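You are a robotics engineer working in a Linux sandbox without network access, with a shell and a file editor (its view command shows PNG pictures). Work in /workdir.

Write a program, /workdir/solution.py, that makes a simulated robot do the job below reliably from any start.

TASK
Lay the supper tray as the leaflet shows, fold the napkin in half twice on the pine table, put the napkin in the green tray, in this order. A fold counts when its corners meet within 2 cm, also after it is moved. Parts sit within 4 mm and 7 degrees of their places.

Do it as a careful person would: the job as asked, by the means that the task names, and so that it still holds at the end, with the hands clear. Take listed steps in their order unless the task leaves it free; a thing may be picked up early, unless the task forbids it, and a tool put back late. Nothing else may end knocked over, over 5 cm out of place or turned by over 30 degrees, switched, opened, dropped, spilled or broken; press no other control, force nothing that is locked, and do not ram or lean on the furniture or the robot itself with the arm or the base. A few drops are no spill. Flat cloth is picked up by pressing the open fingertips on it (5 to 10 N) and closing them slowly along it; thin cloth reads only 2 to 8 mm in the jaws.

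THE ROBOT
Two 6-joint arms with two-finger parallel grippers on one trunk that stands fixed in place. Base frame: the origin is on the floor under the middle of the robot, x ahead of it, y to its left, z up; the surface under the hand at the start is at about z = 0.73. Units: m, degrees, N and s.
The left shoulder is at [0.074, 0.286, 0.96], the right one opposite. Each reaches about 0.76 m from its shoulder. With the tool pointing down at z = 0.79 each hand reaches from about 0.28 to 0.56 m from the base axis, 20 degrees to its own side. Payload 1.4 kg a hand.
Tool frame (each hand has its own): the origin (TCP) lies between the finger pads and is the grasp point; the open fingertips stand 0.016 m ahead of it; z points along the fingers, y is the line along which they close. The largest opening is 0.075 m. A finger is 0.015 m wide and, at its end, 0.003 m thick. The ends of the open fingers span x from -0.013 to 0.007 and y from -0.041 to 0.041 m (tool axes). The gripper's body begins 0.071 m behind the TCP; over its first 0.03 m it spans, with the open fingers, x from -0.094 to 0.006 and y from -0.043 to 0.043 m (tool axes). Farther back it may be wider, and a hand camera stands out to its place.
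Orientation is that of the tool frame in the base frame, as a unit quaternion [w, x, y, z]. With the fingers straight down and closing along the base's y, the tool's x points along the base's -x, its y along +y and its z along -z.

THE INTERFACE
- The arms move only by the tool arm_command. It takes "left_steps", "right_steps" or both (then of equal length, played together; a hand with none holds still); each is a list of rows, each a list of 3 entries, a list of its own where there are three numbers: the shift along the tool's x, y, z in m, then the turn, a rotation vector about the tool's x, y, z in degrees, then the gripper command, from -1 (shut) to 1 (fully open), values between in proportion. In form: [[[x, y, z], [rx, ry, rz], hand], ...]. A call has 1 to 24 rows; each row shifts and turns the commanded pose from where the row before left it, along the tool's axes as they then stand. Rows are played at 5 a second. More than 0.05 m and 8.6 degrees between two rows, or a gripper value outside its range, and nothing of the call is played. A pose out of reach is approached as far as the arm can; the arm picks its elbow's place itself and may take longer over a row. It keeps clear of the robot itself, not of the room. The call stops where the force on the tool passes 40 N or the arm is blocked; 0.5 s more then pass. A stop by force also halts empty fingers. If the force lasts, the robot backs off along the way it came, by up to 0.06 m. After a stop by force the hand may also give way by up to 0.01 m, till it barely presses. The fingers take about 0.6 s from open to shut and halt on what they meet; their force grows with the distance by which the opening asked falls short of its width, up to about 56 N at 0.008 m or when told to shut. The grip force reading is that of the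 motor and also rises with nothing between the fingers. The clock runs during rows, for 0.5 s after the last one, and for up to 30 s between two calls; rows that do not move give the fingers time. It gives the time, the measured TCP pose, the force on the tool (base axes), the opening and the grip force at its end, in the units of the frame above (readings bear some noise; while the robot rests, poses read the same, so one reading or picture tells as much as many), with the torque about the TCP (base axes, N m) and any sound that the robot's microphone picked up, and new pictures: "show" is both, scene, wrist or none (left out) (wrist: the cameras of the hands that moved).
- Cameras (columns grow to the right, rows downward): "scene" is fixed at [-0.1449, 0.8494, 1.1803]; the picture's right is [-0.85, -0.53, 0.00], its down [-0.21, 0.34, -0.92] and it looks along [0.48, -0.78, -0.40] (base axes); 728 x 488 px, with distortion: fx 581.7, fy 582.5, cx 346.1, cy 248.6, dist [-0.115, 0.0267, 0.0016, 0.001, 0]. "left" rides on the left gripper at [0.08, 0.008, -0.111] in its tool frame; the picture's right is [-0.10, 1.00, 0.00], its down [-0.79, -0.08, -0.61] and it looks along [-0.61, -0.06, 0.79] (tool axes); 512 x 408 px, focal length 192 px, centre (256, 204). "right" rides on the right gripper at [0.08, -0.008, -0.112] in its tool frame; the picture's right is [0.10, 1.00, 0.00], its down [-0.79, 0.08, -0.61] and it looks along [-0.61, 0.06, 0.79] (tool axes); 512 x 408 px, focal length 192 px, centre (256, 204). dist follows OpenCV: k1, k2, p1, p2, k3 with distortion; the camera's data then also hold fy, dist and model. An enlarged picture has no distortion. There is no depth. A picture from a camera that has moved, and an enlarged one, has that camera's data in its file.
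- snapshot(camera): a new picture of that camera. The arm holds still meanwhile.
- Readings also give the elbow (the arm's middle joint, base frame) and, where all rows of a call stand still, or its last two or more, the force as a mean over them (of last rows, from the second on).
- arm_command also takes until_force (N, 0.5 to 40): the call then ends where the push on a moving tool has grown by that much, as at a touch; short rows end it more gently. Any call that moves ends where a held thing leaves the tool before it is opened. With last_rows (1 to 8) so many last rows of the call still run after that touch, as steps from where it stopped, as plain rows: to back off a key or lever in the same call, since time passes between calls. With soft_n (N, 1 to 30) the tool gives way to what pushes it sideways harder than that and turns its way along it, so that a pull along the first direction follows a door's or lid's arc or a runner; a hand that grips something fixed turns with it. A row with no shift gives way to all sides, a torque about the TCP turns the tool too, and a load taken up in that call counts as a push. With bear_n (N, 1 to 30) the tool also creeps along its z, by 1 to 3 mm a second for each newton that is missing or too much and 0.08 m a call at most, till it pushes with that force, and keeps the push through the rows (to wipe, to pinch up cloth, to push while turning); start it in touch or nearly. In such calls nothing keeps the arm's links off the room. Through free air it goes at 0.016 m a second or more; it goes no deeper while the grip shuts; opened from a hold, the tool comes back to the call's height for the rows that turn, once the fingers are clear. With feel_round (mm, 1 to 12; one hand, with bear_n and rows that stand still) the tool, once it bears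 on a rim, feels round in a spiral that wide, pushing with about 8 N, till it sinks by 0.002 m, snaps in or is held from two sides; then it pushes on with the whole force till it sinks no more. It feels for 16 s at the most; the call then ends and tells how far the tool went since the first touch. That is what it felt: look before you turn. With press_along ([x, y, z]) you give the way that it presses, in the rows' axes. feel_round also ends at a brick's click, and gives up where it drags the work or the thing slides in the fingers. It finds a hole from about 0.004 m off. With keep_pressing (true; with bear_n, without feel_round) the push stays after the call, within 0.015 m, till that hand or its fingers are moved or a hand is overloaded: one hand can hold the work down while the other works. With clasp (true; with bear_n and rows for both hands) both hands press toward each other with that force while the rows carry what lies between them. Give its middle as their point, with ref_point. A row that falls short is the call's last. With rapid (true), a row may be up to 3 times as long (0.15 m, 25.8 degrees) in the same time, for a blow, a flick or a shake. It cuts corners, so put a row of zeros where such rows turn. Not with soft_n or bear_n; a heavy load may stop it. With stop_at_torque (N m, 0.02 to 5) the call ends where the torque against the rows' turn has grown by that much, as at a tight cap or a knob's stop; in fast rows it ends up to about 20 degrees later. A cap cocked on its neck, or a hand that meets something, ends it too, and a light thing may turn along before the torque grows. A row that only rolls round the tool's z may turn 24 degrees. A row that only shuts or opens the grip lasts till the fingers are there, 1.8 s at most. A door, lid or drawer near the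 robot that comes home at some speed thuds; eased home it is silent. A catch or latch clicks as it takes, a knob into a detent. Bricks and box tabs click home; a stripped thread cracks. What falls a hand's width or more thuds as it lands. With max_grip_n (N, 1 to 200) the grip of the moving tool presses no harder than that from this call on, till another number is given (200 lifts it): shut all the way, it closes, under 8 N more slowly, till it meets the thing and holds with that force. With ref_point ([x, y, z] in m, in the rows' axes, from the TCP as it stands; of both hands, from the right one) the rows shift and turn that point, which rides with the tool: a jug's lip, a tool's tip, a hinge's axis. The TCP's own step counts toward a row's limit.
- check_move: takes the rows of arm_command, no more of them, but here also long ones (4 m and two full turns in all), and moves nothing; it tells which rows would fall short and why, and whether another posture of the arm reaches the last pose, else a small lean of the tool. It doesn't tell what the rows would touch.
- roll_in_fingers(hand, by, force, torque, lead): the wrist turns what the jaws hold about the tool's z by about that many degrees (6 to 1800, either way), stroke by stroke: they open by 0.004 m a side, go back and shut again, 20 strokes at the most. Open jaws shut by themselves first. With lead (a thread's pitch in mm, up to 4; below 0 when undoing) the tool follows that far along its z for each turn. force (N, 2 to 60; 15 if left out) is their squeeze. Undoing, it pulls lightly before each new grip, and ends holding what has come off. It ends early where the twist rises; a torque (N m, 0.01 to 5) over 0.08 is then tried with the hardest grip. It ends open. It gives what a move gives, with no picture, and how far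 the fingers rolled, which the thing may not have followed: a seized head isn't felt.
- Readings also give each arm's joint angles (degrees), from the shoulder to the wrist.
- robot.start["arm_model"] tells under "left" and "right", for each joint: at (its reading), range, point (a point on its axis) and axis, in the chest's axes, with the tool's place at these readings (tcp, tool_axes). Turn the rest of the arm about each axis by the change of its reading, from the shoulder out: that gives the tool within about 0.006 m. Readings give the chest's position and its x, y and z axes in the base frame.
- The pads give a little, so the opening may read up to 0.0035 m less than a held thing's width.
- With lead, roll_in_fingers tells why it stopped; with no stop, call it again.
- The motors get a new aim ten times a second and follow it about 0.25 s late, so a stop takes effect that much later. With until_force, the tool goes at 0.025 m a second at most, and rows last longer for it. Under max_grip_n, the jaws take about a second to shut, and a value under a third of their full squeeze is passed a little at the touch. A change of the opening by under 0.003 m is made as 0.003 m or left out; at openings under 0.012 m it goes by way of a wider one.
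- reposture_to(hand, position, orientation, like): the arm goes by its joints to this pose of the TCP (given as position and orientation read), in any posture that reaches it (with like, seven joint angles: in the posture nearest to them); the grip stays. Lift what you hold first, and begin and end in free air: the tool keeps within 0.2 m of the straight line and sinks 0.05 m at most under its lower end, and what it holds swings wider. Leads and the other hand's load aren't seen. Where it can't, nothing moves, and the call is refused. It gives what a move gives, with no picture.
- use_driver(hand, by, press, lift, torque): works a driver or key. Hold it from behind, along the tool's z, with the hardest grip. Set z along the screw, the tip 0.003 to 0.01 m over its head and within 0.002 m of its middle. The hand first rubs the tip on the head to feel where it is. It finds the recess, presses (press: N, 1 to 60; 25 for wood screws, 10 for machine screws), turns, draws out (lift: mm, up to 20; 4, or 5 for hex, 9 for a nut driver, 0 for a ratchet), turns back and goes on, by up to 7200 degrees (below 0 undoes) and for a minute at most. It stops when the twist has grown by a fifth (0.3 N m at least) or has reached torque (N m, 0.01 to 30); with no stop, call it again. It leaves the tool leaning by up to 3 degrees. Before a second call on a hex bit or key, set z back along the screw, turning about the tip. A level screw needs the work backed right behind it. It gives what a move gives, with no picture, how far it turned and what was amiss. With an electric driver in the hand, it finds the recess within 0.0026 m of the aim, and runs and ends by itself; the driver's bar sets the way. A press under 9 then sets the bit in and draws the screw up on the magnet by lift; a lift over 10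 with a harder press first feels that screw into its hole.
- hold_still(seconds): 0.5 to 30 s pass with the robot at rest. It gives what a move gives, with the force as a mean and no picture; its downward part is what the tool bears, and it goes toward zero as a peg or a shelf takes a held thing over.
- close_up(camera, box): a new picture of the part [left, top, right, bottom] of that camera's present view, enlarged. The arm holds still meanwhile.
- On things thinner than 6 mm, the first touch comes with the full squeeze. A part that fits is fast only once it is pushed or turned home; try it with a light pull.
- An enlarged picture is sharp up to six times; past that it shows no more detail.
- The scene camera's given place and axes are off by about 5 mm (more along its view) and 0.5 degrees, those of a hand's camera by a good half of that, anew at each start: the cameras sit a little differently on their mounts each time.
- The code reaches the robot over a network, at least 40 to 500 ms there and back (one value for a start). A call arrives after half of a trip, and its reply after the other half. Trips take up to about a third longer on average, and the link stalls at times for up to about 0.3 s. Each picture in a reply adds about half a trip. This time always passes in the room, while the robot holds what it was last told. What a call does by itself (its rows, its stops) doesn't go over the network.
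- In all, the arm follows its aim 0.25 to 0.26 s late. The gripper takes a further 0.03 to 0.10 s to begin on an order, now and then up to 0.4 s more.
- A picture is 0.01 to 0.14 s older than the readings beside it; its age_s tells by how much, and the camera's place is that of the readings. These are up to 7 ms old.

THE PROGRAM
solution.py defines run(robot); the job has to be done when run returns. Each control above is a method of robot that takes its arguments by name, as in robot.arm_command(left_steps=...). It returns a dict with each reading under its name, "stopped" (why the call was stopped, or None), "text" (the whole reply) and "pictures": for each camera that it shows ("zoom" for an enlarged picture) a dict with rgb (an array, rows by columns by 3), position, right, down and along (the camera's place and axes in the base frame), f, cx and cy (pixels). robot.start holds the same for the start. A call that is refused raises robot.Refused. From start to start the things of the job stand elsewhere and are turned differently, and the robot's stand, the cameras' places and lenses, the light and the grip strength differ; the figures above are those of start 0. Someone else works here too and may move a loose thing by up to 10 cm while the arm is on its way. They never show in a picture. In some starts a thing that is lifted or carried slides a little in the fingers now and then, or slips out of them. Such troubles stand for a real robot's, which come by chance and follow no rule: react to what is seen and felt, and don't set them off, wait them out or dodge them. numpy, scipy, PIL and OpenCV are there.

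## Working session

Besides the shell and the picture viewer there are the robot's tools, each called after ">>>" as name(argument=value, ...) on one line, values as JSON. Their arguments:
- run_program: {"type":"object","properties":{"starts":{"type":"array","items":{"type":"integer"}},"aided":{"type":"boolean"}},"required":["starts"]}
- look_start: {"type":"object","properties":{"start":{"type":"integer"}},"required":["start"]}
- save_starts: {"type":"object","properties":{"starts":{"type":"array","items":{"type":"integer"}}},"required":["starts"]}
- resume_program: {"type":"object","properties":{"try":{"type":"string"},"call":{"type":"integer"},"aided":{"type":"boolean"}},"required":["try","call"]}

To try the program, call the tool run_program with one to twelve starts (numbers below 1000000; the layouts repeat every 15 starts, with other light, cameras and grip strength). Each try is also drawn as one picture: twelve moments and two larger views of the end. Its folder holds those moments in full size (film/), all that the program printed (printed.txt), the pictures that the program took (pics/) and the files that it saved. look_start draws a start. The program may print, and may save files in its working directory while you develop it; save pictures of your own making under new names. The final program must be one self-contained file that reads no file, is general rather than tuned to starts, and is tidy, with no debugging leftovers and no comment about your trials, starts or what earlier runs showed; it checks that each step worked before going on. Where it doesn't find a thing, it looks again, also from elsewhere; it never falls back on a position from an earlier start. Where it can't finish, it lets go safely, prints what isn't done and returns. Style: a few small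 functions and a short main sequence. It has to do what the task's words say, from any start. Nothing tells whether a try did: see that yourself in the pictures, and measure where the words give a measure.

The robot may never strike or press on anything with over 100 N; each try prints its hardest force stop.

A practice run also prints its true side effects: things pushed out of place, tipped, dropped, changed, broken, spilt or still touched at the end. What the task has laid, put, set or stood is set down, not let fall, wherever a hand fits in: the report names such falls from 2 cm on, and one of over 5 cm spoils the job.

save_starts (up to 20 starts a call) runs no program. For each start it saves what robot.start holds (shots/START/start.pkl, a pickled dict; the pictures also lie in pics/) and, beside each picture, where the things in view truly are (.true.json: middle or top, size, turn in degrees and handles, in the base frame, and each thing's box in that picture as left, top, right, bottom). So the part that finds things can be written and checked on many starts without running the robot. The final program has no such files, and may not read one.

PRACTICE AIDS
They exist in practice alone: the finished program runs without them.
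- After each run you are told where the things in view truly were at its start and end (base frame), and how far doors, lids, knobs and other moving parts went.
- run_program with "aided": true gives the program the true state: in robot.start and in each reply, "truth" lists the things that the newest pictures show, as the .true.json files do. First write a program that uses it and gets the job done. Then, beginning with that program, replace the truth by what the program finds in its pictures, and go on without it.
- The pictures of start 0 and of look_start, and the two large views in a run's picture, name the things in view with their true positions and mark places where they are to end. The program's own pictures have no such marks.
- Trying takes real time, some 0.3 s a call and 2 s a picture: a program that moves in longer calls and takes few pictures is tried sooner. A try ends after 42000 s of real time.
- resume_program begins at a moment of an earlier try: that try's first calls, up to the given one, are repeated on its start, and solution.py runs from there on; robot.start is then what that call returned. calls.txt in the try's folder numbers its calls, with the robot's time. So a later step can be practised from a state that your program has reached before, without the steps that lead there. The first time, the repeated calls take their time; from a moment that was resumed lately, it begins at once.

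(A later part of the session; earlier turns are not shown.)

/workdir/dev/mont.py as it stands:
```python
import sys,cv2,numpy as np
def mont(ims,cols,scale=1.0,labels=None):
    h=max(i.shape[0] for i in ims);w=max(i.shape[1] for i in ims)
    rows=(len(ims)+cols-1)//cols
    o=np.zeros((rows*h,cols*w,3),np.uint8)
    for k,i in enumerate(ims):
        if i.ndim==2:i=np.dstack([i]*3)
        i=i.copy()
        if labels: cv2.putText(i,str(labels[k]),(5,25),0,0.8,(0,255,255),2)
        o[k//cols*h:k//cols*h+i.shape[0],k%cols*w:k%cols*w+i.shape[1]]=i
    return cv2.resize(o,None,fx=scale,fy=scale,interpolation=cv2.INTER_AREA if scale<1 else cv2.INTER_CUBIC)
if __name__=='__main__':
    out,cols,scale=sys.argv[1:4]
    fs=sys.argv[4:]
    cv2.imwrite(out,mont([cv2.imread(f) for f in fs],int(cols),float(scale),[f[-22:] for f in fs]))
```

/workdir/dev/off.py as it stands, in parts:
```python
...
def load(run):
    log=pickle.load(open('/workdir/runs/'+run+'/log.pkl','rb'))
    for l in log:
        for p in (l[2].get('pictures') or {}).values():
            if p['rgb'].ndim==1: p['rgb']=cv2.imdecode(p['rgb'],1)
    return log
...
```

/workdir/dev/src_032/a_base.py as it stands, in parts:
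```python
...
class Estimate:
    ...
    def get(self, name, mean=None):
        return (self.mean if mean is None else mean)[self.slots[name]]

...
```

```bash
cd /workdir && cat src/e_survey.py src/f_finding.py src/g_laying.py
```

```text
# ---------------------------------------------------------------- looking round

# Poses (x, y, z, yaw, tilt, roll) of the left and the right hand, well above all that stands on the table.
LOOKOUTS = [
    ((0.33, 0.28, 0.93, 0, -5, 0), (0.30, -0.28, 0.93, 0, -5, 0)),
    ((0.38, 0.28, 0.90, 70, 5, 0), (0.36, -0.20, 0.88, -75, 10, 0)),
    ((0.35, -0.08, 0.90, -5, -5, -20), (0.45, -0.32, 0.93, 0, 0, 0)),
    ((0.40, 0.28, 0.88, -75, 15, 0), (0.38, -0.30, 0.88, 70, 15, 0)),
]
ON_TABLE = [0.05, 0.05, 1e-4, 1e-4, 1e-4, 0.2]    # how uncertain the place and the turn of a tray are at first
TRAYS = {"tray": ("red", TRAY_HALF, 0.008), "green tray": ("green", (GREEN_HALF, GREEN_HALF), 0.02)}


def lookout(x, y, z, *angles):
    return pose((x, y, z), pointing(*angles))


def find_tray(view, name, known):
    """Search the whole view for one of the trays; if its place is known, this tells the arm's errors."""
    estimate, (colour, half, height) = view.arm.estimate, TRAYS[name]
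    masks = from_above(view, TABLE + height)
    score, x, y, yaw = best_match(masks[colour], ~masks[colour], masks["seen"], [rectangle(*half)], range(-40, 45, 8))
    TRACE("find", name, np.round([score, x, y, yaw], 3))  # DEV
    if score < 0.5:
        return False
    before = estimate.mean.copy(), estimate.cov.copy(), dict(estimate.slots)
    if not known:
        estimate.put(name, flat_pose(x, y, TABLE, yaw), ON_TABLE)
    middle = view.pixels((x, y, TABLE))
    mean, _ = estimate.solve(lambda m: (view.pixels(estimate.get(name, m)[:3], view.camera(m)) - middle) / 4,
                             [view.arm.hand, name], estimate.mean, 99)
    if fit(view, name, 0.014 if known else 0.025, mean=mean):
        return True
    estimate.mean, estimate.cov, estimate.slots = before
    return False


def find_wall(view):
    """Where the table ends to the right of the tray, counted from the tray's middle."""
    estimate, masks = view.arm.estimate, from_above(view)
    x, y = estimate.get("tray")[:2]
    rows, ys = np.abs(GRID[:, 0, 0] - x - 0.15) < 0.2, GRID[0, :, 1]
    bare = masks["wood"][rows].sum(axis=0) <= 0.25 * masks["seen"][rows].sum(axis=0)
    wall = ys[bare & (ys < y - TRAY_HALF[1] - 0.02)].max()
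    TRACE("wall", wall - y)  # DEV
    return wall - y


def overview(arms):
    """The colour masks of the whole table, each half as the hand above it sees it."""
    estimate = arms[0].estimate
    x = max(estimate.get("tray")[0] - 0.02, 0.27)
    y = (estimate.get("tray")[1] + estimate.get("green tray")[1]) / 2
    reply = move({arm: [lookout(x, y + 0.15 * arm.side, 1.03, -8 * arm.side, 15)] for arm in arms},
                 step=0.04, opening=WIDE, show="wrist")
    views = [View(arm, reply["pictures"][arm.hand]) for arm in arms]
    for view, (nearer, farther) in zip(views[::-1], itertools.permutations(TRAYS)):
        if not fit(view, nearer, 0.012):
            find_tray(view, nearer, False)
        fit(view, farther, 0.012)
    left, right = map(from_above, views)
    on_left = left["seen"] & ((GRID[..., 1] > y) | ~right["seen"])
    return {name: np.where(on_left, left[name], right[name]) for name in left if name != "rgb"}


def find_obstacles(estimate, masks):
    """Find the chopsticks' stand by its dark rails, and the leaflet by its lower edge."""
    ahead, left = np.moveaxis(GRID - estimate.get("tray")[:2], -1, 0)
    dark = masks["brown"] & (left > TRAY_HALF[1] + 0.01) & (ahead < 0.2)
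    rails = [rectangle(0.014, 0.06), *(rectangle(0.035, 0.006) + (0, y) for y in (-0.063, 0.063))]
    score, x, y, yaw = best_match(dark, ~dark, masks["seen"], rails, range(-40, 41, 4))
    TRACE("stand", np.round([score, x, y, yaw], 3))  # DEV
    if score > 0.25:
        estimate.put("stand", flat_pose(x, y, TABLE, yaw), [0.01] * 6)
    paper = ndimage.binary_opening(masks["white"], iterations=3) & (ahead > 0.2)
    foot = paper & np.roll(masks["wood"] | masks["cloth"], 7, axis=0)
    depth, width = BOXES["leaflet"].half
    score, x, y, yaw = best_match(foot, ~foot, masks["seen"], [rectangle(0.005, width)], range(-30, 31, 2))
    TRACE("leaflet", np.round([score, x, y, yaw], 3))  # DEV
    if score > 0.25:
        estimate.put("leaflet", flat_pose(x, y, TABLE, yaw) @ pose((depth - 0.007, 0, 0)), [0.01] * 6)


def survey(arms):
    """Look at the trays from several sides, which finds them and tells the arms' errors."""
    reply, known, walls, views = arms[0].robot.start, set(), [], {arm: [] for arm in arms}
    for poses in [None] + LOOKOUTS:
        if poses:
            reply = move({arm: [lookout(*p)] for arm, p in zip(arms, poses)}, show="wrist")
        for arm, nearest in zip(arms[::-1], TRAYS):
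            view = View(arm, reply["pictures"][arm.hand])
            views[arm].append(view)
            for name in dict.fromkeys([nearest, "tray"]):
                if (name == nearest or name in known) and find_tray(view, name, name in known):
                    known.add(name)
            if nearest == "tray" and "tray" in known:
                walls.append(find_wall(view))
    for arm in arms:
        view = View(arm, reply["pictures"][arm.hand])
        view.rgb = np.mean([v.rgb for v in views[arm]], axis=0)
        fit_fingers(view)
    if len(known) < len(TRAYS):
        raise Failed("the trays were not found")
    arm.estimate.reset("wall", arm.estimate.get("tray")[1] + np.median(walls), [0.01])
    find_obstacles(arm.estimate, overview(arms))


# ---------------------------------------------------------------- finding a way

HOVER = 0.05
CLEAR = TABLE + 0.11    # a hand at this height passes over all that stands on the table


@functools.cache
def hand_points(opening):
    """Points all over the hand, in the tool's frame."""
    return np.concatenate([np.linspace(a, b, 5) for piece in gripper_pieces(opening) + WRIST
                           for a, b in itertools.combinations(np.array(piece), 2)])


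def box_gaps(estimate, points, names):
    """How far each point stays from the nearest of these boxes."""
    gaps = np.ones(len(points))
    for name in estimate.slots.keys() & names:
        local, box = apply(np.linalg.inv(estimate.where(name)), points), BOXES[name]
        beside = (np.abs(local[:, :2] - np.outer(local[:, 2], (box.slope, 0))) - box.half).max(axis=1)
        gaps = np.minimum(gaps, np.maximum(beside, local[:, 2] - box.height))
    return gaps


def clearance(estimate, points, but=None):
    """How far the points stay from the wall, the leaflet and the vessels."""
    gaps = [points[:, 1].min() - estimate.get("wall")[0], box_gaps(estimate, points, ["leaflet"]).min()]
    for name in VESSELS.keys() & estimate.slots.keys() - {but}:
        x, y, z = (points - estimate.get(name)[:3]).T
        gaps.append(np.maximum(np.hypot(x, y) - VESSELS[name].radius, z - VESSELS[name].height).min())
    return min(gaps)


def plan_way(arm, begin, end, points, heights, load=None):
    """The lowest, and then the straightest, way on which these points of the tool pass the other things."""
    def gap(frame):
        return clearance(arm.estimate, apply(frame, points), load)

    way = (end - begin)[:3, 3]
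    halfway = arm.tool((arm.joints_for(begin)[0] + arm.joints_for(end)[0]) / 2)[:3, :3]
    asides = sorted(np.arange(-6, 7) * 0.02, key=abs)
    usable = functools.cache(lambda up: allowed(arm, [shifted(frame, up * UP) for frame in (begin, end)], arm.opening))
    for height, aside, share in itertools.product(heights, asides, (0.5, 0.25, 0.75)):
        if aside and not usable(height):
            continue
        bend = pose(begin[:3, 3] + share * way + aside * unit(np.cross(UP, way)), halfway)
        if load:
            bend[:3, :3] = advanced(begin, share * difference(begin, end))[:3, :3]
        path = [shifted(frame, height * UP) for frame in (begin, bend, end)]
        needed = min(0.012, gap(path[0]) - 0.002, gap(path[2]) - 0.002)
        if all(gap(advanced(a, part * difference(a, b))) > needed for a, b in zip(path, path[1:])
               for part in np.linspace(0, 1, 9)) and allowed(arm, path, arm.opening):
            TRACE("way", height, share, round(aside, 2), round(needed, 3))  # DEV
            return path
    raise Failed("there is no free way for the hand")


def travel(arm, target, opening):
    """Take the empty hand up, across and down to a pose."""
    begin, end = (shifted(frame, max(0, CLEAR - frame[2, 3]) * UP) for frame in (arm.tool(), target))
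    path = plan_way(arm, begin, end, hand_points(max(opening, arm.opening)), (0, -0.02, -0.035))
    move({arm: path + [target] * (not np.allclose(path[-1], target))}, opening=opening)


def overlook(arm, point, distance=0.32):
    """A pose from which the hand's camera has the point in the middle of its free view."""
    yaw = yaw_of(point - arm.chain.points[0])
    sight = arm.mount[:3, 3] + distance * np.array([-0.2, 0, 0.98])
    targets = [pose(point - pointing(yaw, tilt) @ sight, pointing(yaw, tilt)) for tilt in range(-10, 46, 5)]
    return max(targets, key=lambda target: min(arm.room(target), 25))


# ---------------------------------------------------------------- finding the tableware

# How uncertain the place and the turn of a thing are.
STANDING = [0.02, 0.02, 0.0005, 0.01, 0.01, 1e-4]
PERCHED = [0.01, 0.01, 0.003, 0.08, 0.08, 1e-4]
LYING = [0.02, 0.02, 0.001, 0.015, 1e-4, 0.1]
HELD = [0.003, 0.003, 0.003, 0.03, 0.03, 0.03]
# Places to look at, in the tray's frame.
SEARCHED = [(0.17, 0, 0), (0.29, 0, 0), (0, 0.27, 0), (0, 0.38, 0), (0.2, 0.15, 0), (0, 0.15, 0), (0, 0, 0)]


def place_of(estimate, name):
    return estimate.where("tray") @ pose(PLACES[name])


def spot_vessel(view, name):
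    """The place with the best round rim of the right size and colour."""
    vessel = VESSELS[name]
    masks = from_above(view, TABLE + vessel.height)
    dx, dy = np.gradient(cv2.GaussianBlur(np.log(masks["rgb"] + 10), (0, 0), 0.8), axis=(0, 1))
    grain = np.sum((dx + 1j * dy) ** 2, axis=2) / (np.sum(dx ** 2 + dy ** 2, axis=2) + 0.003) * masks["seen"]
    cells = np.add.outer(np.arange(-30, 31), 1j * np.arange(-30, 31)) * CELL
    ring = np.exp(-((np.abs(cells) - vessel.radius) / CELL) ** 2)
    roundness = signal.fftconvolve(grain, ring * np.exp(-2j * np.angle(cells)) / ring.sum(), "same").real
    colour, napkin = (cv2.GaussianBlur(np.float32(masks[key]), (0, 0), 0.7 * vessel.radius / CELL)
                      for key in (vessel.colour, "blue"))
    reached = np.linalg.norm(GRID - view.arm.chain.points[0, :2], axis=2) < 0.72
    score = roundness * np.minimum(colour / (0.1 if vessel.colour == "navy" else 0.3), 1) * (napkin < 0.2) * reached
    cell = np.unravel_index(score.argmax(), score.shape)
    TRACE("spot", name, round(score[cell], 2), round(colour[cell], 2), GRID[cell])  # DEV
    return flat_pose(*GRID[cell]) if score[cell] > 0.35 else None


def spot_stick(view, name):
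    """The pose of the best pale line, other than the one that the other chopstick makes."""
    estimate, height = view.arm.estimate, TABLE + STAND_TOP + STICK_THICK / 2
    masks = from_above(view, height)
    pale = np.log(masks["rgb"].min(axis=2) + 10)
    ridge = masks["seen"] & (cv2.morphologyEx(pale, cv2.MORPH_TOPHAT, np.ones((7, 7))) > 0.16)
    ridge &= ~ndimage.binary_closing(masks["blue"], iterations=5)
    for other in set(STICKS) & estimate.slots.keys() - {name}:
        local = np.abs((GRID - estimate.get(other)[:2]) @ estimate.where(other)[:2, :2])
        ridge &= (local[..., 0] > 0.007) | (local[..., 1] > STICK_HALF + 0.01)
    ground = masks["wood"] | masks["brown"] | masks["red"] | masks["blue"]
    score, x, y, yaw = best_match(ridge, ground, masks["seen"], [rectangle(0.002, STICK_HALF)], range(-50, 51, 2))
    TRACE("spot", name, np.round([score, x, y, yaw], 3))  # DEV
    if score < 0.3:
        return None
    across, along = np.meshgrid(np.arange(-5, 6) * CELL, np.arange(-70, 71) * CELL)
    band = apply(flat_pose(x, y, height, yaw), np.dstack([across, along, 0 * along]))
    ridge, brown, red, seen = (sample(mask, (band[..., 1::-1] - GRID[0, 0, ::-1]) / CELL) > 0.5
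                               for mask in (ridge, masks["brown"], masks["red"], masks["seen"]))
    # The thick end is where the line begins; what shows beside the line tells what it lies on.
    end = 8 + np.correlate(ridge[:, 4:7].any(axis=1), np.r_[np.full(8, -2.0), np.ones(24)])[:70].argmax()
    if not seen[end - 4, 5]:
        return None
    rails = brown[end:end + 52].any() and brown[end + 52:end + 105].any()
    support = REST_TOP if red[end:].mean() > 0.2 else STAND_TOP if rails else 0
    end = view.on_plane(view.pixels(band[end, 5:6]), TABLE + support + STICK_THICK / 2)[0]
    return flat_pose(*end, yaw) @ pose((0, STICK_HALF, 0))


def look(arm, reply=None):
    """The reply's picture, or else a new one; the trays in it tell the arm's present errors."""
    view = View(arm, reply["pictures"][arm.hand]) if reply else glance(arm)
    view.trays = [name for name in TRAYS if fit(view, name, 0.007, 0.45)]
    return view


def measure(arm, name, frame):
    """Find a thing close to where it is expected, in an enlarged picture; in the fingers it may have slid down."""
    estimate = arm.estimate
    view = glance(arm, np.concatenate([apply(frame, BODIES[name] + margin) for margin in circle(0.018, 4)]))
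    outlines = STICK_OUTLINES if name in STICKS else [held_edges(name) if holding(arm) else EDGES[name]]
    if holding(arm):
        sigma, guesses = HELD, [(0.004, 0), (0.008, 0), (0.008, -0.01 * UP)]
    elif name in STICKS:
        sigma, guesses = LYING, [(0.006, along * frame[:3, 1]) for along in (0, 0.008, -0.008, 0.016)]
    else:
        on_tray = box_gaps(estimate, frame[None, :3, 3], ["tray"])[0] < 0.02
        sigma, guesses = PERCHED if on_tray else STANDING, [(0.008, 0), (0.004, 0)]
    for (reach, offset), edges in itertools.product(guesses, outlines):
        estimate.put(name, shifted(frame, offset), sigma)
        if name in VESSELS and fit(view, name, reach, 0.77, edges=edges):
            return True
        if (name in STICKS and fit(view, name, reach, 0.75, edges=edges + 4 * edges[2:3])
                and fit(view, name, 0.002, edges=4 * edges[2:3])):
            return True
    estimate.put(name, frame, sigma)
    return False


def find(view, name):
    """Search the whole view for a piece of tableware."""
    frame = (spot_vessel if name in VESSELS else spot_stick)(view, name)
    return frame is not None and measure(view.arm, name, frame)


def search(arm, names):
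    """Look where the things were seen last, and then from elsewhere, till they are found."""
    estimate, missing = arm.estimate, list(names)
    tray = estimate.where("tray")
    points = [estimate.get(name)[:3] - 0.04 * LEFT * (name not in VESSELS)
              for name in names + ["stand"] * (names[0] in STICKS) if name in estimate.slots]
    for x, y, _ in points + list(apply(tray, SEARCHED if names[0] in VESSELS else SEARCHED[2:])):
        travel(arm, overlook(arm, np.array([max(x, 0.28), max(y, tray[1, 3] - 0.03), TABLE])), WIDE)
        view = look(arm)
        missing = [name for name in missing if not find(view, name)]
        if not missing:
            return
    raise Failed(f"the {missing[0]} was not found")


# ---------------------------------------------------------------- laying the tray

def holds(name):
    """Ways to hold a thing, as the tilt and the tool's pose in the thing's frame."""
    if name in STICKS:
        return [(tilt, tips_at(np.array([0, -0.017, -0.002]), pointing(90, tilt))) for tilt in (0, -10, 10)]
    vessel, tilts = VESSELS[name], (0, 10, 20, 30, 35, 40, 45, 50)
    if 2 * vessel.radius < WIDE:
        return [(tilt, pose((-0.002, 0, 0.7 * vessel.height + 0.006), pointing(0, tilt))) for tilt in tilts]
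    return [(tilt, tips_at(np.array([0.0002 * tilt - 0.005, side * (vessel.radius - 0.005), vessel.height - 0.015]),
                           pointing(0, tilt, -11 * side))) for side in (1, -1) for tilt in tilts]


def plan_grip(arm, name, opening):
    """The tool's poses, in the thing's frame, to take it where it is and to put it on its place."""
    estimate, plans = arm.estimate, []
    # A vessel may be turned about its upright; a chopstick rolls about its length to suit the jaws.
    angles = np.arange(-135, 136, 15) if name in VESSELS else np.arange(0, 41, 5)
    spins = [pose(rotation=turn(np.radians(angle) * np.eye(3)[2 if name in VESSELS else 1])) for angle in angles]
    ends = level(estimate.where(name)), place_of(estimate, name)
    hands = hand_points(opening), hand_points(OPENINGS[name][2])

    def cost(tool, hand):
        gap = clearance(estimate, apply(tool, hand), name)
        room = min(arm.room(tool), arm.room(shifted(tool, HOVER * UP))) if gap > 0.003 else -1
        return 0.01 / min(gap, 0.02) + 8 / min(room, 35) if room > 2 else np.inf

    @functools.cache
    def free(end, spin, hold):
        tool = ends[end] @ spins[spin] @ holds(name)[hold][1]
        return allowed(arm, [shifted(tool, (-0.003, 0, HOVER)), tool], opening)

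    turning = np.abs(np.subtract.outer(angles, angles)) / 300 if name in VESSELS else np.add.outer(angles, angles) / 30
    for k, (tilt, hold) in enumerate(holds(name)):
        costs = np.add.outer(*([cost(end @ spin @ hold, hand) for spin in spins] for end, hand in zip(ends, hands)))
        plans += [(costs[i, j] + turning[i, j] + abs(tilt) / 50, i, j, k)
                  for i, j in np.argwhere(np.isfinite(costs)) if abs(angles[i] - angles[j]) < 170]
    for _, i, j, k in sorted(plans):
        if free(0, i, k) and free(1, j, k):
            TRACE("plan", name, round(_, 2), "tilt", holds(name)[k][0], "spins", angles[i], angles[j])  # DEV
            return spins[i] @ holds(name)[k][1], spins[j] @ holds(name)[k][1]
    raise Failed(f"the {name} can't be reached")


def pick_up(arm, name, hold, opening):
    """Close in on a thing, looking once more just before the fingers reach it, and take it; the hold it got."""
    estimate = arm.estimate

    def above(height):
        return shifted(level(estimate.where(name)) @ hold, height * UP)

    travel(arm, above(HOVER), opening)
    look(arm)
    for heights in ([0.03], [0.012, 0.0]):
        if not measure(arm, name, level(estimate.where(name))):
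            raise Failed(f"the {name} is no longer there")
        for height in heights:
            steer({arm: above(height)})
    TRACE("picture", arm, name)  # DEV
    if np.linalg.norm(difference(arm.tool(), above(0))[:3]) > 0.006:
        raise Failed(f"the fingers did not get round the {name}")
    grip([arm], 0.0, 4, max_grip_n=30)
    if not holding(arm):
        raise Failed(f"the fingers missed the {name}")
    # The shutting jaws bring the thing to their middle.
    aside = np.linalg.inv(arm.tool())[1] @ above(0)[:, 3]
    return np.linalg.inv(estimate.where(name)) @ arm.tool() @ pose((0, aside, 0))


def set_down(arm, name, hold):
    """Carry a thing to its place, see how it lies in the fingers, and lower it till it all but touches."""
    estimate = arm.estimate
    points = np.r_[hand_points(arm.opening), apply(np.linalg.inv(hold), BODIES[name])]
    path = plan_way(arm, arm.tool(), place_of(estimate, name) @ hold, points, (0.026, 0.045, 0.08), name)
    move({arm: path[:1]}, step=0.008)
    move({arm: path[1:]}, step=0.02)
    for heights in ([0.02, 0.015], [0.011, 0.007, 0.003, 0]):
        view = look(arm)
        if not holding(arm):
            raise Failed(f"the {name} slipped out of the fingers")
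        if "tray" not in view.trays and find_tray(view, "tray", False):
            return set_down(arm, name, hold)
        if measure(arm, name, arm.tool() @ np.linalg.inv(hold)):
            hold = np.linalg.inv(estimate.where(name)) @ arm.tool()
        TRACE("error", arm, name)  # DEV
        for height in heights:
            steer({arm: shifted(place_of(estimate, name) @ hold, height * UP)})
    TRACE("picture", arm, name)  # DEV
    grip([arm], max(OPENINGS[name][2], arm.opening + 0.0033), 2)
    steer({arm: shifted(arm.tool(), HOVER * UP)})


def let_go(arm):
    """Lower what the hand holds till it touches down, open the fingers and raise the hand."""
    if holding(arm):
        for _ in range(3):
            grip([arm], 0.0, 20, bear_n=3)
        grip([arm], min(WIDE, arm.opening + 0.012), 2)
    if arm.tool()[2, 3] < CLEAR:
        play({arm: [(shifted(arm.aim, height * UP), arm.asked) for height in np.linspace(0.01, 0.06, 6)]})


def in_place(estimate, name, within):
    off = np.linalg.inv(place_of(estimate, name)) @ estimate.where(name)
    TRACE("off", name, np.round(off[:3, 3] * 1e3, 1), round(lean_of(off), 1))  # DEV
    if name in VESSELS:    # a vessel that stands level near its ring stands in it
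        return np.linalg.norm(off[:3, 3]) < 0.005 and lean_of(off) < 3.5
    return np.linalg.norm(off[:2, 3]) < within and abs(yaw_of(off[:3, 0])) < 4


def lay(arm, name, seen=False):
    """Put a thing on its place, trying again till it is seen to sit there."""
    estimate = arm.estimate
    for tries in range(7):
        if not seen:
            search(arm, [name])
        if in_place(estimate, name, min(0.003 + 0.0003 * tries, 0.004)):
            return
        beside = name in STICKS and np.linalg.norm(difference(estimate.where(name), place_of(estimate, name))[:3]) < 0.04
        opening = OPENINGS[name][2 if beside else 0]
        try:
            grip([arm], opening, 2)    # how near the hand may come to the robot's body depends on it
            take, put = plan_grip(arm, name, opening)
            set_down(arm, name, put @ np.linalg.inv(take) @ pick_up(arm, name, take, opening))
            look(arm)
            seen = measure(arm, name, place_of(estimate, name))
        except Failed as trouble:
            print(f"Trying the {name} again: {trouble}")
            let_go(arm)
            seen = False
    raise Failed(f"the {name} is not in its place")


def square_sticks(arm):
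    """Close the jaws loosely round both chopsticks, as laying the second one pushes the first aside."""
    middle = np.mean([place_of(arm.estimate, name) for name in STICKS], axis=0)
    grip([arm], 0.034, 2)
    for roll in range(0, 26, 5):
        target = middle @ tips_at(np.array([0, -0.005, -0.004 - 0.00015 * roll]), pointing(90, 0, roll))
        if allowed(arm, [shifted(target, (-0.003, 0, HOVER)), target], arm.asked):
            travel(arm, shifted(target, 0.03 * UP), arm.asked)
            look(arm)
            for height in (0.012, 0.005, 0):
                steer({arm: shifted(target, height * UP)})
            grip([arm], 0.0175, 5)
            TRACE("tips", arm)  # DEV
            grip([arm], 0.03, 2)
            return steer({arm: shifted(target, HOVER * UP)})


def misplaced(arm):
    """Look over the tray for the things that are not in their places."""
    estimate = arm.estimate
    travel(arm, estimate.where("tray") @ lookout(0.012, -0.007, 0.18, 25, 0), WIDE)
    look(arm)
    return [name for name in PLACES if not (measure(arm, name, place_of(estimate, name)) and in_place(estimate, name, 0.0033))]
```

```bash
cd /workdir && python3 dev/build.py && python3 -m pyflakes solution.py 2>/dev/null | head; cat dev/show2.py; grep -n "close_up\|NOTE\|caught" runs/032_start139/out.txt | sed -n 20,60p; ls runs | grep -E "start(4|19|34|49|64|79|94|109|124|139)$"
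```

```text
1790 lines
import sys,pickle,cv2
from mont import mont
# show2.py cols scale run:i,j,a-b[cam] ...
ims=[];lab=[]
for a in sys.argv[3:]:
    run,idx=a.split(':'); log=pickle.load(open('/workdir/runs/'+run.replace('_','_start')+'/log.pkl','rb'))
    for t in idx.split(','):
        cam=t[-1] if t[-1].isalpha() else ''; t=t.rstrip('lrs'); lo,hi=(t.split('-')*2)[:2]
        for i in range(int(lo),min(int(hi)+1,len(log))):
            for c,p in (log[i][2].get('pictures') or {}).items():
                c=log[i][1].get('camera',c)
                if cam and c[0]!=cam: continue
                im=p['rgb']; im=(cv2.imdecode(im,1) if im.ndim==1 else im)[...,::-1]
                f=min(512/im.shape[1],408/im.shape[0])
                if f<1: im=cv2.resize(im,None,fx=f,fy=f,interpolation=cv2.INTER_AREA)
                ims.append(im);lab.append(f'{run.split("_")[1]}:{i}{c[0]}')
cv2.imwrite('/workdir/dev/m1.jpg',mont(ims,int(sys.argv[1]),float(sys.argv[2]),lab))
213:#105 close_up {'camera': 'right', 'box': [203, 0, 307, 104]}
220:#109 close_up {'camera': 'right', 'box': [207, 120, 271, 184]}
228:#116 close_up {'camera': 'right', 'box': [211, 82, 319, 194]}
232:#118 close_up {'camera': 'right', 'box': [191, 54, 311, 182]}
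241:#123 close_up {'camera': 'right', 'box': [193, 0, 301, 97]}
248:#127 close_up {'camera': 'right', 'box': [206, 127, 270, 191]}
256:#134 close_up {'camera': 'right', 'box': [211, 68, 319, 184]}
263:#139 close_up {'camera': 'right', 'box': [199, 0, 297, 110]}
271:#143 close_up {'camera': 'right', 'box': [208, 136, 272, 200]}
279:#150 close_up {'camera': 'right', 'box': [206, 77, 315, 193]}
283:#152 close_up {'camera': 'right', 'box': [198, 66, 319, 194]}
297:#161 close_up {'camera': 'right', 'box': [195, 115, 324, 236]}
306:#165 close_up {'camera': 'right', 'box': [194, 112, 327, 236]}
324:#174 close_up {'camera': 'right', 'box': [205, 62, 322, 189]}
336:   NOTE spread [-7. -6.  6.] gain 16 slack 2 [0, 2] 
355:   NOTE spread [  1. -10.   3.] gain 16 slack 14 [0, 2] caught
361:#187 close_up {'camera': 'left', 'box': [126, 70, 386, 278]}
363:#189 close_up {'camera': 'left', 'box': [126, 70, 386, 278]}
374:   NOTE spread [ 3. -5.  5.] gain 19 slack 14 [0, 2] 
391:   NOTE spread [ 0. -7.  4.] gain 15 slack 20 [0, 2] caught
397:#202 close_up {'camera': 'left', 'box': [126, 70, 386, 278]}
399:#204 close_up {'camera': 'left', 'box': [126, 70, 386, 278]}
411:   NOTE spread [-5. -0.  4.] gain 10 slack 15 [0, 2] 
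418:#212 close_up {'camera': 'right', 'box': [191, 84, 350, 162]}
428:#219 close_up {'camera': 'right', 'box': [232, 0, 301, 256]}
433:#221 close_up {'camera': 'right', 'box': [230, 0, 308, 269]}
448:#231 close_up {'camera': 'right', 'box': [228, 0, 321, 292]}
458:#235 close_up {'camera': 'right', 'box': [228, 0, 323, 292]}
477:#244 close_up {'camera': 'right', 'box': [228, 0, 297, 260]}
487:#251 close_up {'camera': 'right', 'box': [231, 5, 300, 256]}
492:#253 close_up {'camera': 'right', 'box': [230, 0, 307, 268]}
507:#262 close_up {'camera': 'right', 'box': [228, 0, 320, 292]}
517:#266 close_up {'camera': 'right', 'box': [227, 0, 321, 292]}
536:#275 close_up {'camera': 'right', 'box': [231, 0, 301, 260]}
546:#279 close_up {'camera': 'right', 'box': [186, 107, 334, 177]}
556:#286 close_up {'camera': 'right', 'box': [231, 0, 298, 255]}
561:#288 close_up {'camera': 'right', 'box': [230, 0, 306, 269]}
576:#298 close_up {'camera': 'right', 'box': [227, 0, 322, 293]}
586:#302 close_up {'camera': 'right', 'box': [227, 0, 323, 293]}
605:#311 close_up {'camera': 'right', 'box': [229, 0, 300, 260]}
621:#321 close_up {'camera': 'right', 'box': [126, 70, 386, 278]}
003_start4
006_start34
012_start49
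028_start94
029_start109
030_start124
032_start139
```

```bash
cd /workdir && cat dev/off.py; cat dev/t37.py | head -50; cat dev/lay.py; cat dev/nap.py
```

```text
"""offline helpers: exec the sources, draw fits"""
import glob,pickle,sys,time,json
from mont import mont
SHOWN=[];VERB=[True]
def TRACE(kind,*a):
    if kind=='fit':
        view,name,mean,points,pixels,found,matched,res=a
        TRACE.last=(name,len(found),int(found.sum()),int(matched),round(float(np.median(abs(res))),2))
        if VERB[0]: print('   fit',*TRACE.last)
        if not hasattr(view,'im'): view.im=cv2.resize(np.uint8(np.clip(view.rgb[...,::-1],0,255)),None,fx=2,fy=2,interpolation=cv2.INTER_CUBIC); SHOWN.append(view.im)
        u=view.pixels(apply(view.arm.estimate.where(name,mean),points),view.camera(mean))
        for p,q,f in zip(u,pixels,found):
            cv2.circle(view.im,tuple(np.int32(p*2+1).tolist()),2 if view.f<250 else 5,(255,255,0) if f else (255,0,255),-1)
            if f: cv2.circle(view.im,tuple(np.int32(q*2+1).tolist()),1,(0,0,255),-1)
    elif VERB[0]: print('  ',kind,*a)
for f in sorted(glob.glob('/workdir/src/*.py')): exec(compile(open(f).read(),f,'exec'))
np.set_printoptions(linewidth=200,suppress=True,precision=4)
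A=np.array
def load(run):
    log=pickle.load(open('/workdir/runs/'+run+'/log.pkl','rb'))
    for l in log:
        for p in (l[2].get('pictures') or {}).values():
            if p['rgb'].ndim==1: p['rgb']=cv2.imdecode(p['rgb'],1)
    return log
def arm_str(a):
    e=a.estimate.get(a.hand); return ' '.join(str(np.round(v,1)) for v in(np.degrees(e[:6]),e[6:9]*1e3,e[9:12]*1e3,e[12:15]*1e3,np.degrees(e[15:])))
class Replay:
    class Refused(Exception): pass
    def __init__(s,log): s.log=log; s.i=0; s.start=log[0][2]
    def __getattr__(s,n):
        def f(**k):
            s.i+=1; assert s.log[s.i][0]==n,(s.i,n,s.log[s.i][0]); return s.log[s.i][2]
        return f
def at_call(log,i):
    """arms in the state before call i, then having read its reply"""
    e,st,extra=pickle.loads(log[i][3]); est=Estimate(); r=Replay(log); r.i=i; arms={h:Arm(r,h,est) for h in HANDS}; est.__dict__.update(e)
    for a,d in zip(arms.values(),st):
        a.__dict__.update(d)
        if a.hand+'_position' in log[i][2]: a.read(log[i][2])
    return arms
def view_at(log,i,h=None):
    arms=at_call(log,i); h=log[i][1].get('camera',h); P=log[i][2]['pictures']
    return View(arms[h],P.get('zoom') or P[h])
def truth_at(log,i):
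    T={}
    for l in log[:i+1]:
        st=[t for t in l[2].get('truth') or [] if t['name']=='long chopstick']
        if st: T['sticks']=st
        for t in l[2].get('truth') or []: T[t['name']]=t
    return T
# dry run of the cloth planning from logged states
exec(open("off.py").read())
VERB[0]=False
class Stop(Exception): pass
def hover(t,o):
    for a,P in t.items(): print('  hover',a.hand,apply(P,(0,0,TIP)),Rotation.from_matrix(P[:3,:3]).as_euler('ZXY',degrees=True).round())
    raise Stop
def TRACE(k,*a):
    if k.startswith(('NOTE','reach')): print('  ',k,*a)
for run,c in (('111',107),('115',105),('107',208),('124',117)):
    log=load('030_start'+run); arms=list(at_call(log,c+1).values())
    T=A(truth_at(log,c)['napkin']['own_corners'])[[1,2,3,0]]; T[:,2]=TABLE
    find_napkin=lambda arms,near=None:(T,box_gaps(arms[0].estimate,T+.01*UP,['green tray','stand'])>.003)
    t=time.time()
    try: free_corner(arms[0],T[1]) if run=='124' else spread_napkin(arms)
    except Stop: print(run,time.time()-t)
LAY=A([(.33,-.28,.49,.31),(.28,-.28,.29,.30),(.33,-.34,.37,.23),(.28,-.28,.36,.33),(.38,-.34,.42,.27),(.38,-.28,.41,.30),(.33,-.34,.44,.25),(.38,-.28,.48,.30),(.28,-.28,.35,.32),(.38,-.28,.45,.30),(.38,-.39,.41,.20),(.28,-.28,.30,.33),(.28,-.39,.41,.20),(.28,-.28,.35,.32),(.33,-.39,.37,.21)])
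NAP=A([(.53,.02),(.42,.04),(.46,0),(.42,.04),(.57,0),(.56,.02),(.48,-.03),(.51,.04),(.49,.02),(.54,.05),(.52,-.04),(.45,.05),(.46,-.04),(.45,.03),(.52,-.05)])
def layout(r):
    T=r.T; return int(np.linalg.norm(np.c_[LAY,NAP]-[*T['supper tray']['centre'][:2],*T['green tray']['centre'][:2],*T['napkin']['centre'][:2]],axis=1).argmin())
V={}
import sys,re,glob,ast,numpy as np
run=sys.argv[1]; only=sys.argv[2:]
for d in sorted(glob.glob(f'/workdir/runs/{run}_start*'),key=lambda s:int(s.split('start')[-1])):
    s=d.split('start')[-1]
    if only and s not in only: continue
    print('==',s,'layout',int(s)%15); call=0
    for l in open(d+'/out.txt'):
        m=re.match(r'#(\d+)',l)
        if m: call=int(m[1])
        m=re.match(r'  napkin (\w+) (\[\[.*\]\]) (\S+) (\S+)',l)
        if m and m[1]!='seen':
            c=np.array(ast.literal_eval(m[2]))*1e3
            if m[1] in('gathered','pinched'): print('  #%d %-8s sides'%(call,m[1]),np.linalg.norm(c[1]-c[2]).round(),np.linalg.norm(c[0]-c[3]).round(),'top',m[3])
            elif m[1] in('FOLD1','scooped'): print('  #%d %-8s'%(call,m[1]),'c2-c1',(c[2]-c[1]).round().astype(int),'c3-c0',(c[3]-c[0]).round().astype(int),'top',m[3])
            else: print('  #%d %-8s'%(call,m[1]),'c0',c[0].round().astype(int),*['c%d%s'%(i,(c[i]-c[0]).round().astype(int)) for i in(1,2,3)],'max',int(max(np.linalg.norm(a-b) for a in c for b in c)),'top',m[3])
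        elif re.search(r'HELD|Trying|Failed:|Not done|Error|NOTE (end|edge|right|inside)',l): print('     ',l.strip()[:120])
```

```bash
cd /workdir/dev && python3 show2.py 2 1.3 032_139:187,189,202,204
```

```text
(no output)
```

View /workdir/dev/m1.jpg

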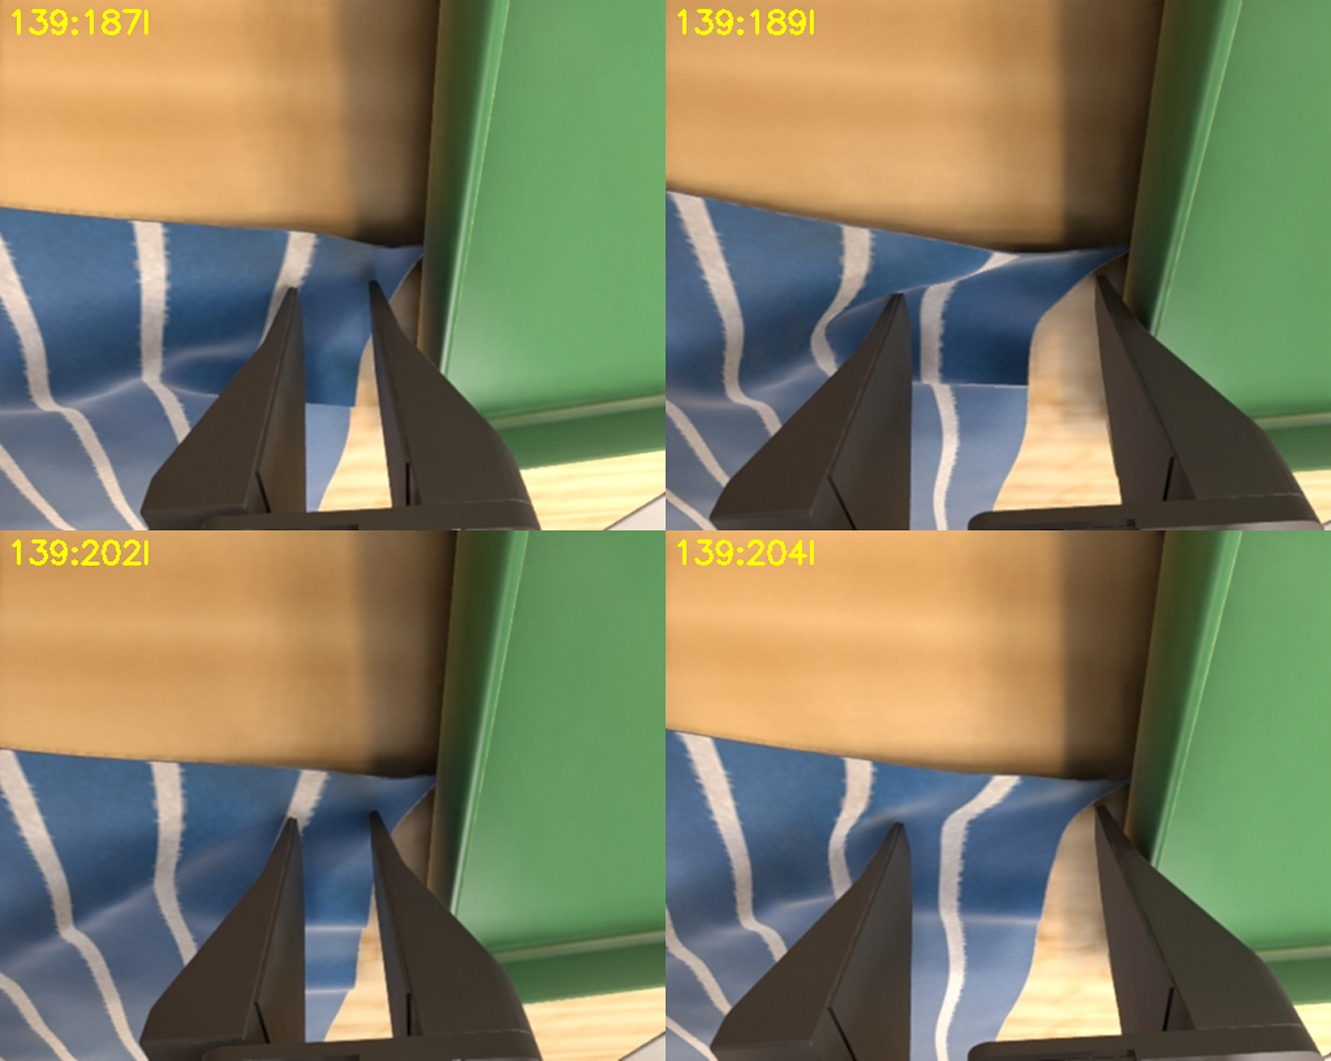

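```bash
cd /workdir/dev && cat > t60.py <<'EOF'
import pickle,numpy as np
np.set_printoptions(linewidth=200,suppress=True,precision=3)
log=pickle.load(open('/workdir/runs/006_start34/log.pkl','rb'))
for i,l in enumerate(log):
    T={t['name']:t for t in l[2].get('truth') or []}
    if 'napkin' in T and 'green tray' in T:
        g=T['green tray']; print(i,list(l[2].get('pictures')),T['napkin'].get('own_corners',[0,0,0])[2],T['napkin']['top_z'],g['centre'],g.get('yaw'),g.get('tilt'))
EOF
python3 t60.py | tail -22
```

```text
13 ['zoom'] [0.426, 0.169, 0.735] 0.737 [0.424, 0.273, 0.745] -80.0 0
14 [] [0.434, 0.15, 0.735] 0.745 [0.429, 0.254, 0.745] -78.0 0
15 ['zoom'] [0.434, 0.15, 0.735] 0.745 [0.429, 0.254, 0.745] -78.0 0
16 ['zoom'] [0.434, 0.15, 0.735] 0.745 [0.429, 0.254, 0.745] -78.0 0
17 [] [0.436, 0.144, 0.735] 0.746 [0.43, 0.248, 0.745] -78.0 0
18 [] [0.437, 0.137, 0.744] 0.774 [0.431, 0.241, 0.75] -78.0 3
19 ['zoom'] [0.437, 0.137, 0.744] 0.774 [0.431, 0.241, 0.75] -78.0 3
20 ['zoom'] [0.437, 0.137, 0.744] 0.774 [0.431, 0.241, 0.75] -78.0 3
21 ['zoom'] [0.437, 0.137, 0.744] 0.774 [0.431, 0.241, 0.75] -78.0 3
22 [] [0.492, 0.113, 0.879] 0.928 [0.466, 0.191, 0.814] -60.0 44
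23 ['zoom'] [0.491, 0.114, 0.88] 0.928 [0.466, 0.191, 0.815] -60.0 45
24 ['right', 'left'] [0.386, 0.121, 0.882] 0.92 [0.403, 0.199, 0.816] -91.0 46
25 ['zoom'] [0.386, 0.121, 0.882] 0.92 [0.403, 0.199, 0.816] -91.0 46
26 [] [0.396, 0.108, 0.85] 0.888 [0.409, 0.2, 0.801] -88.0 34
27 [] [0.476, 0.114, 0.791] 0.828 [0.45, 0.213, 0.773] -67.0 16
28 ['zoom'] [0.476, 0.114, 0.791] 0.828 [0.45, 0.213, 0.773] -67.0 16
29 [] [0.497, 0.114, 0.75] 0.788 [0.462, 0.212, 0.753] -62.0 4
30 ['zoom'] [0.499, 0.115, 0.755] 0.793 [0.464, 0.213, 0.755] -61.0 6
31 ['zoom'] [0.502, 0.115, 0.757] 0.795 [0.465, 0.213, 0.756] -61.0 6
32 ['zoom'] [0.503, 0.115, 0.757] 0.794 [0.466, 0.212, 0.756] -61.0 6
33 [] [0.504, 0.114, 0.737] 0.772 [0.467, 0.211, 0.746] -61.0 1
34 [] [0.504, 0.114, 0.737] 0.772 [0.467, 0.211, 0.746] -61.0 1
```

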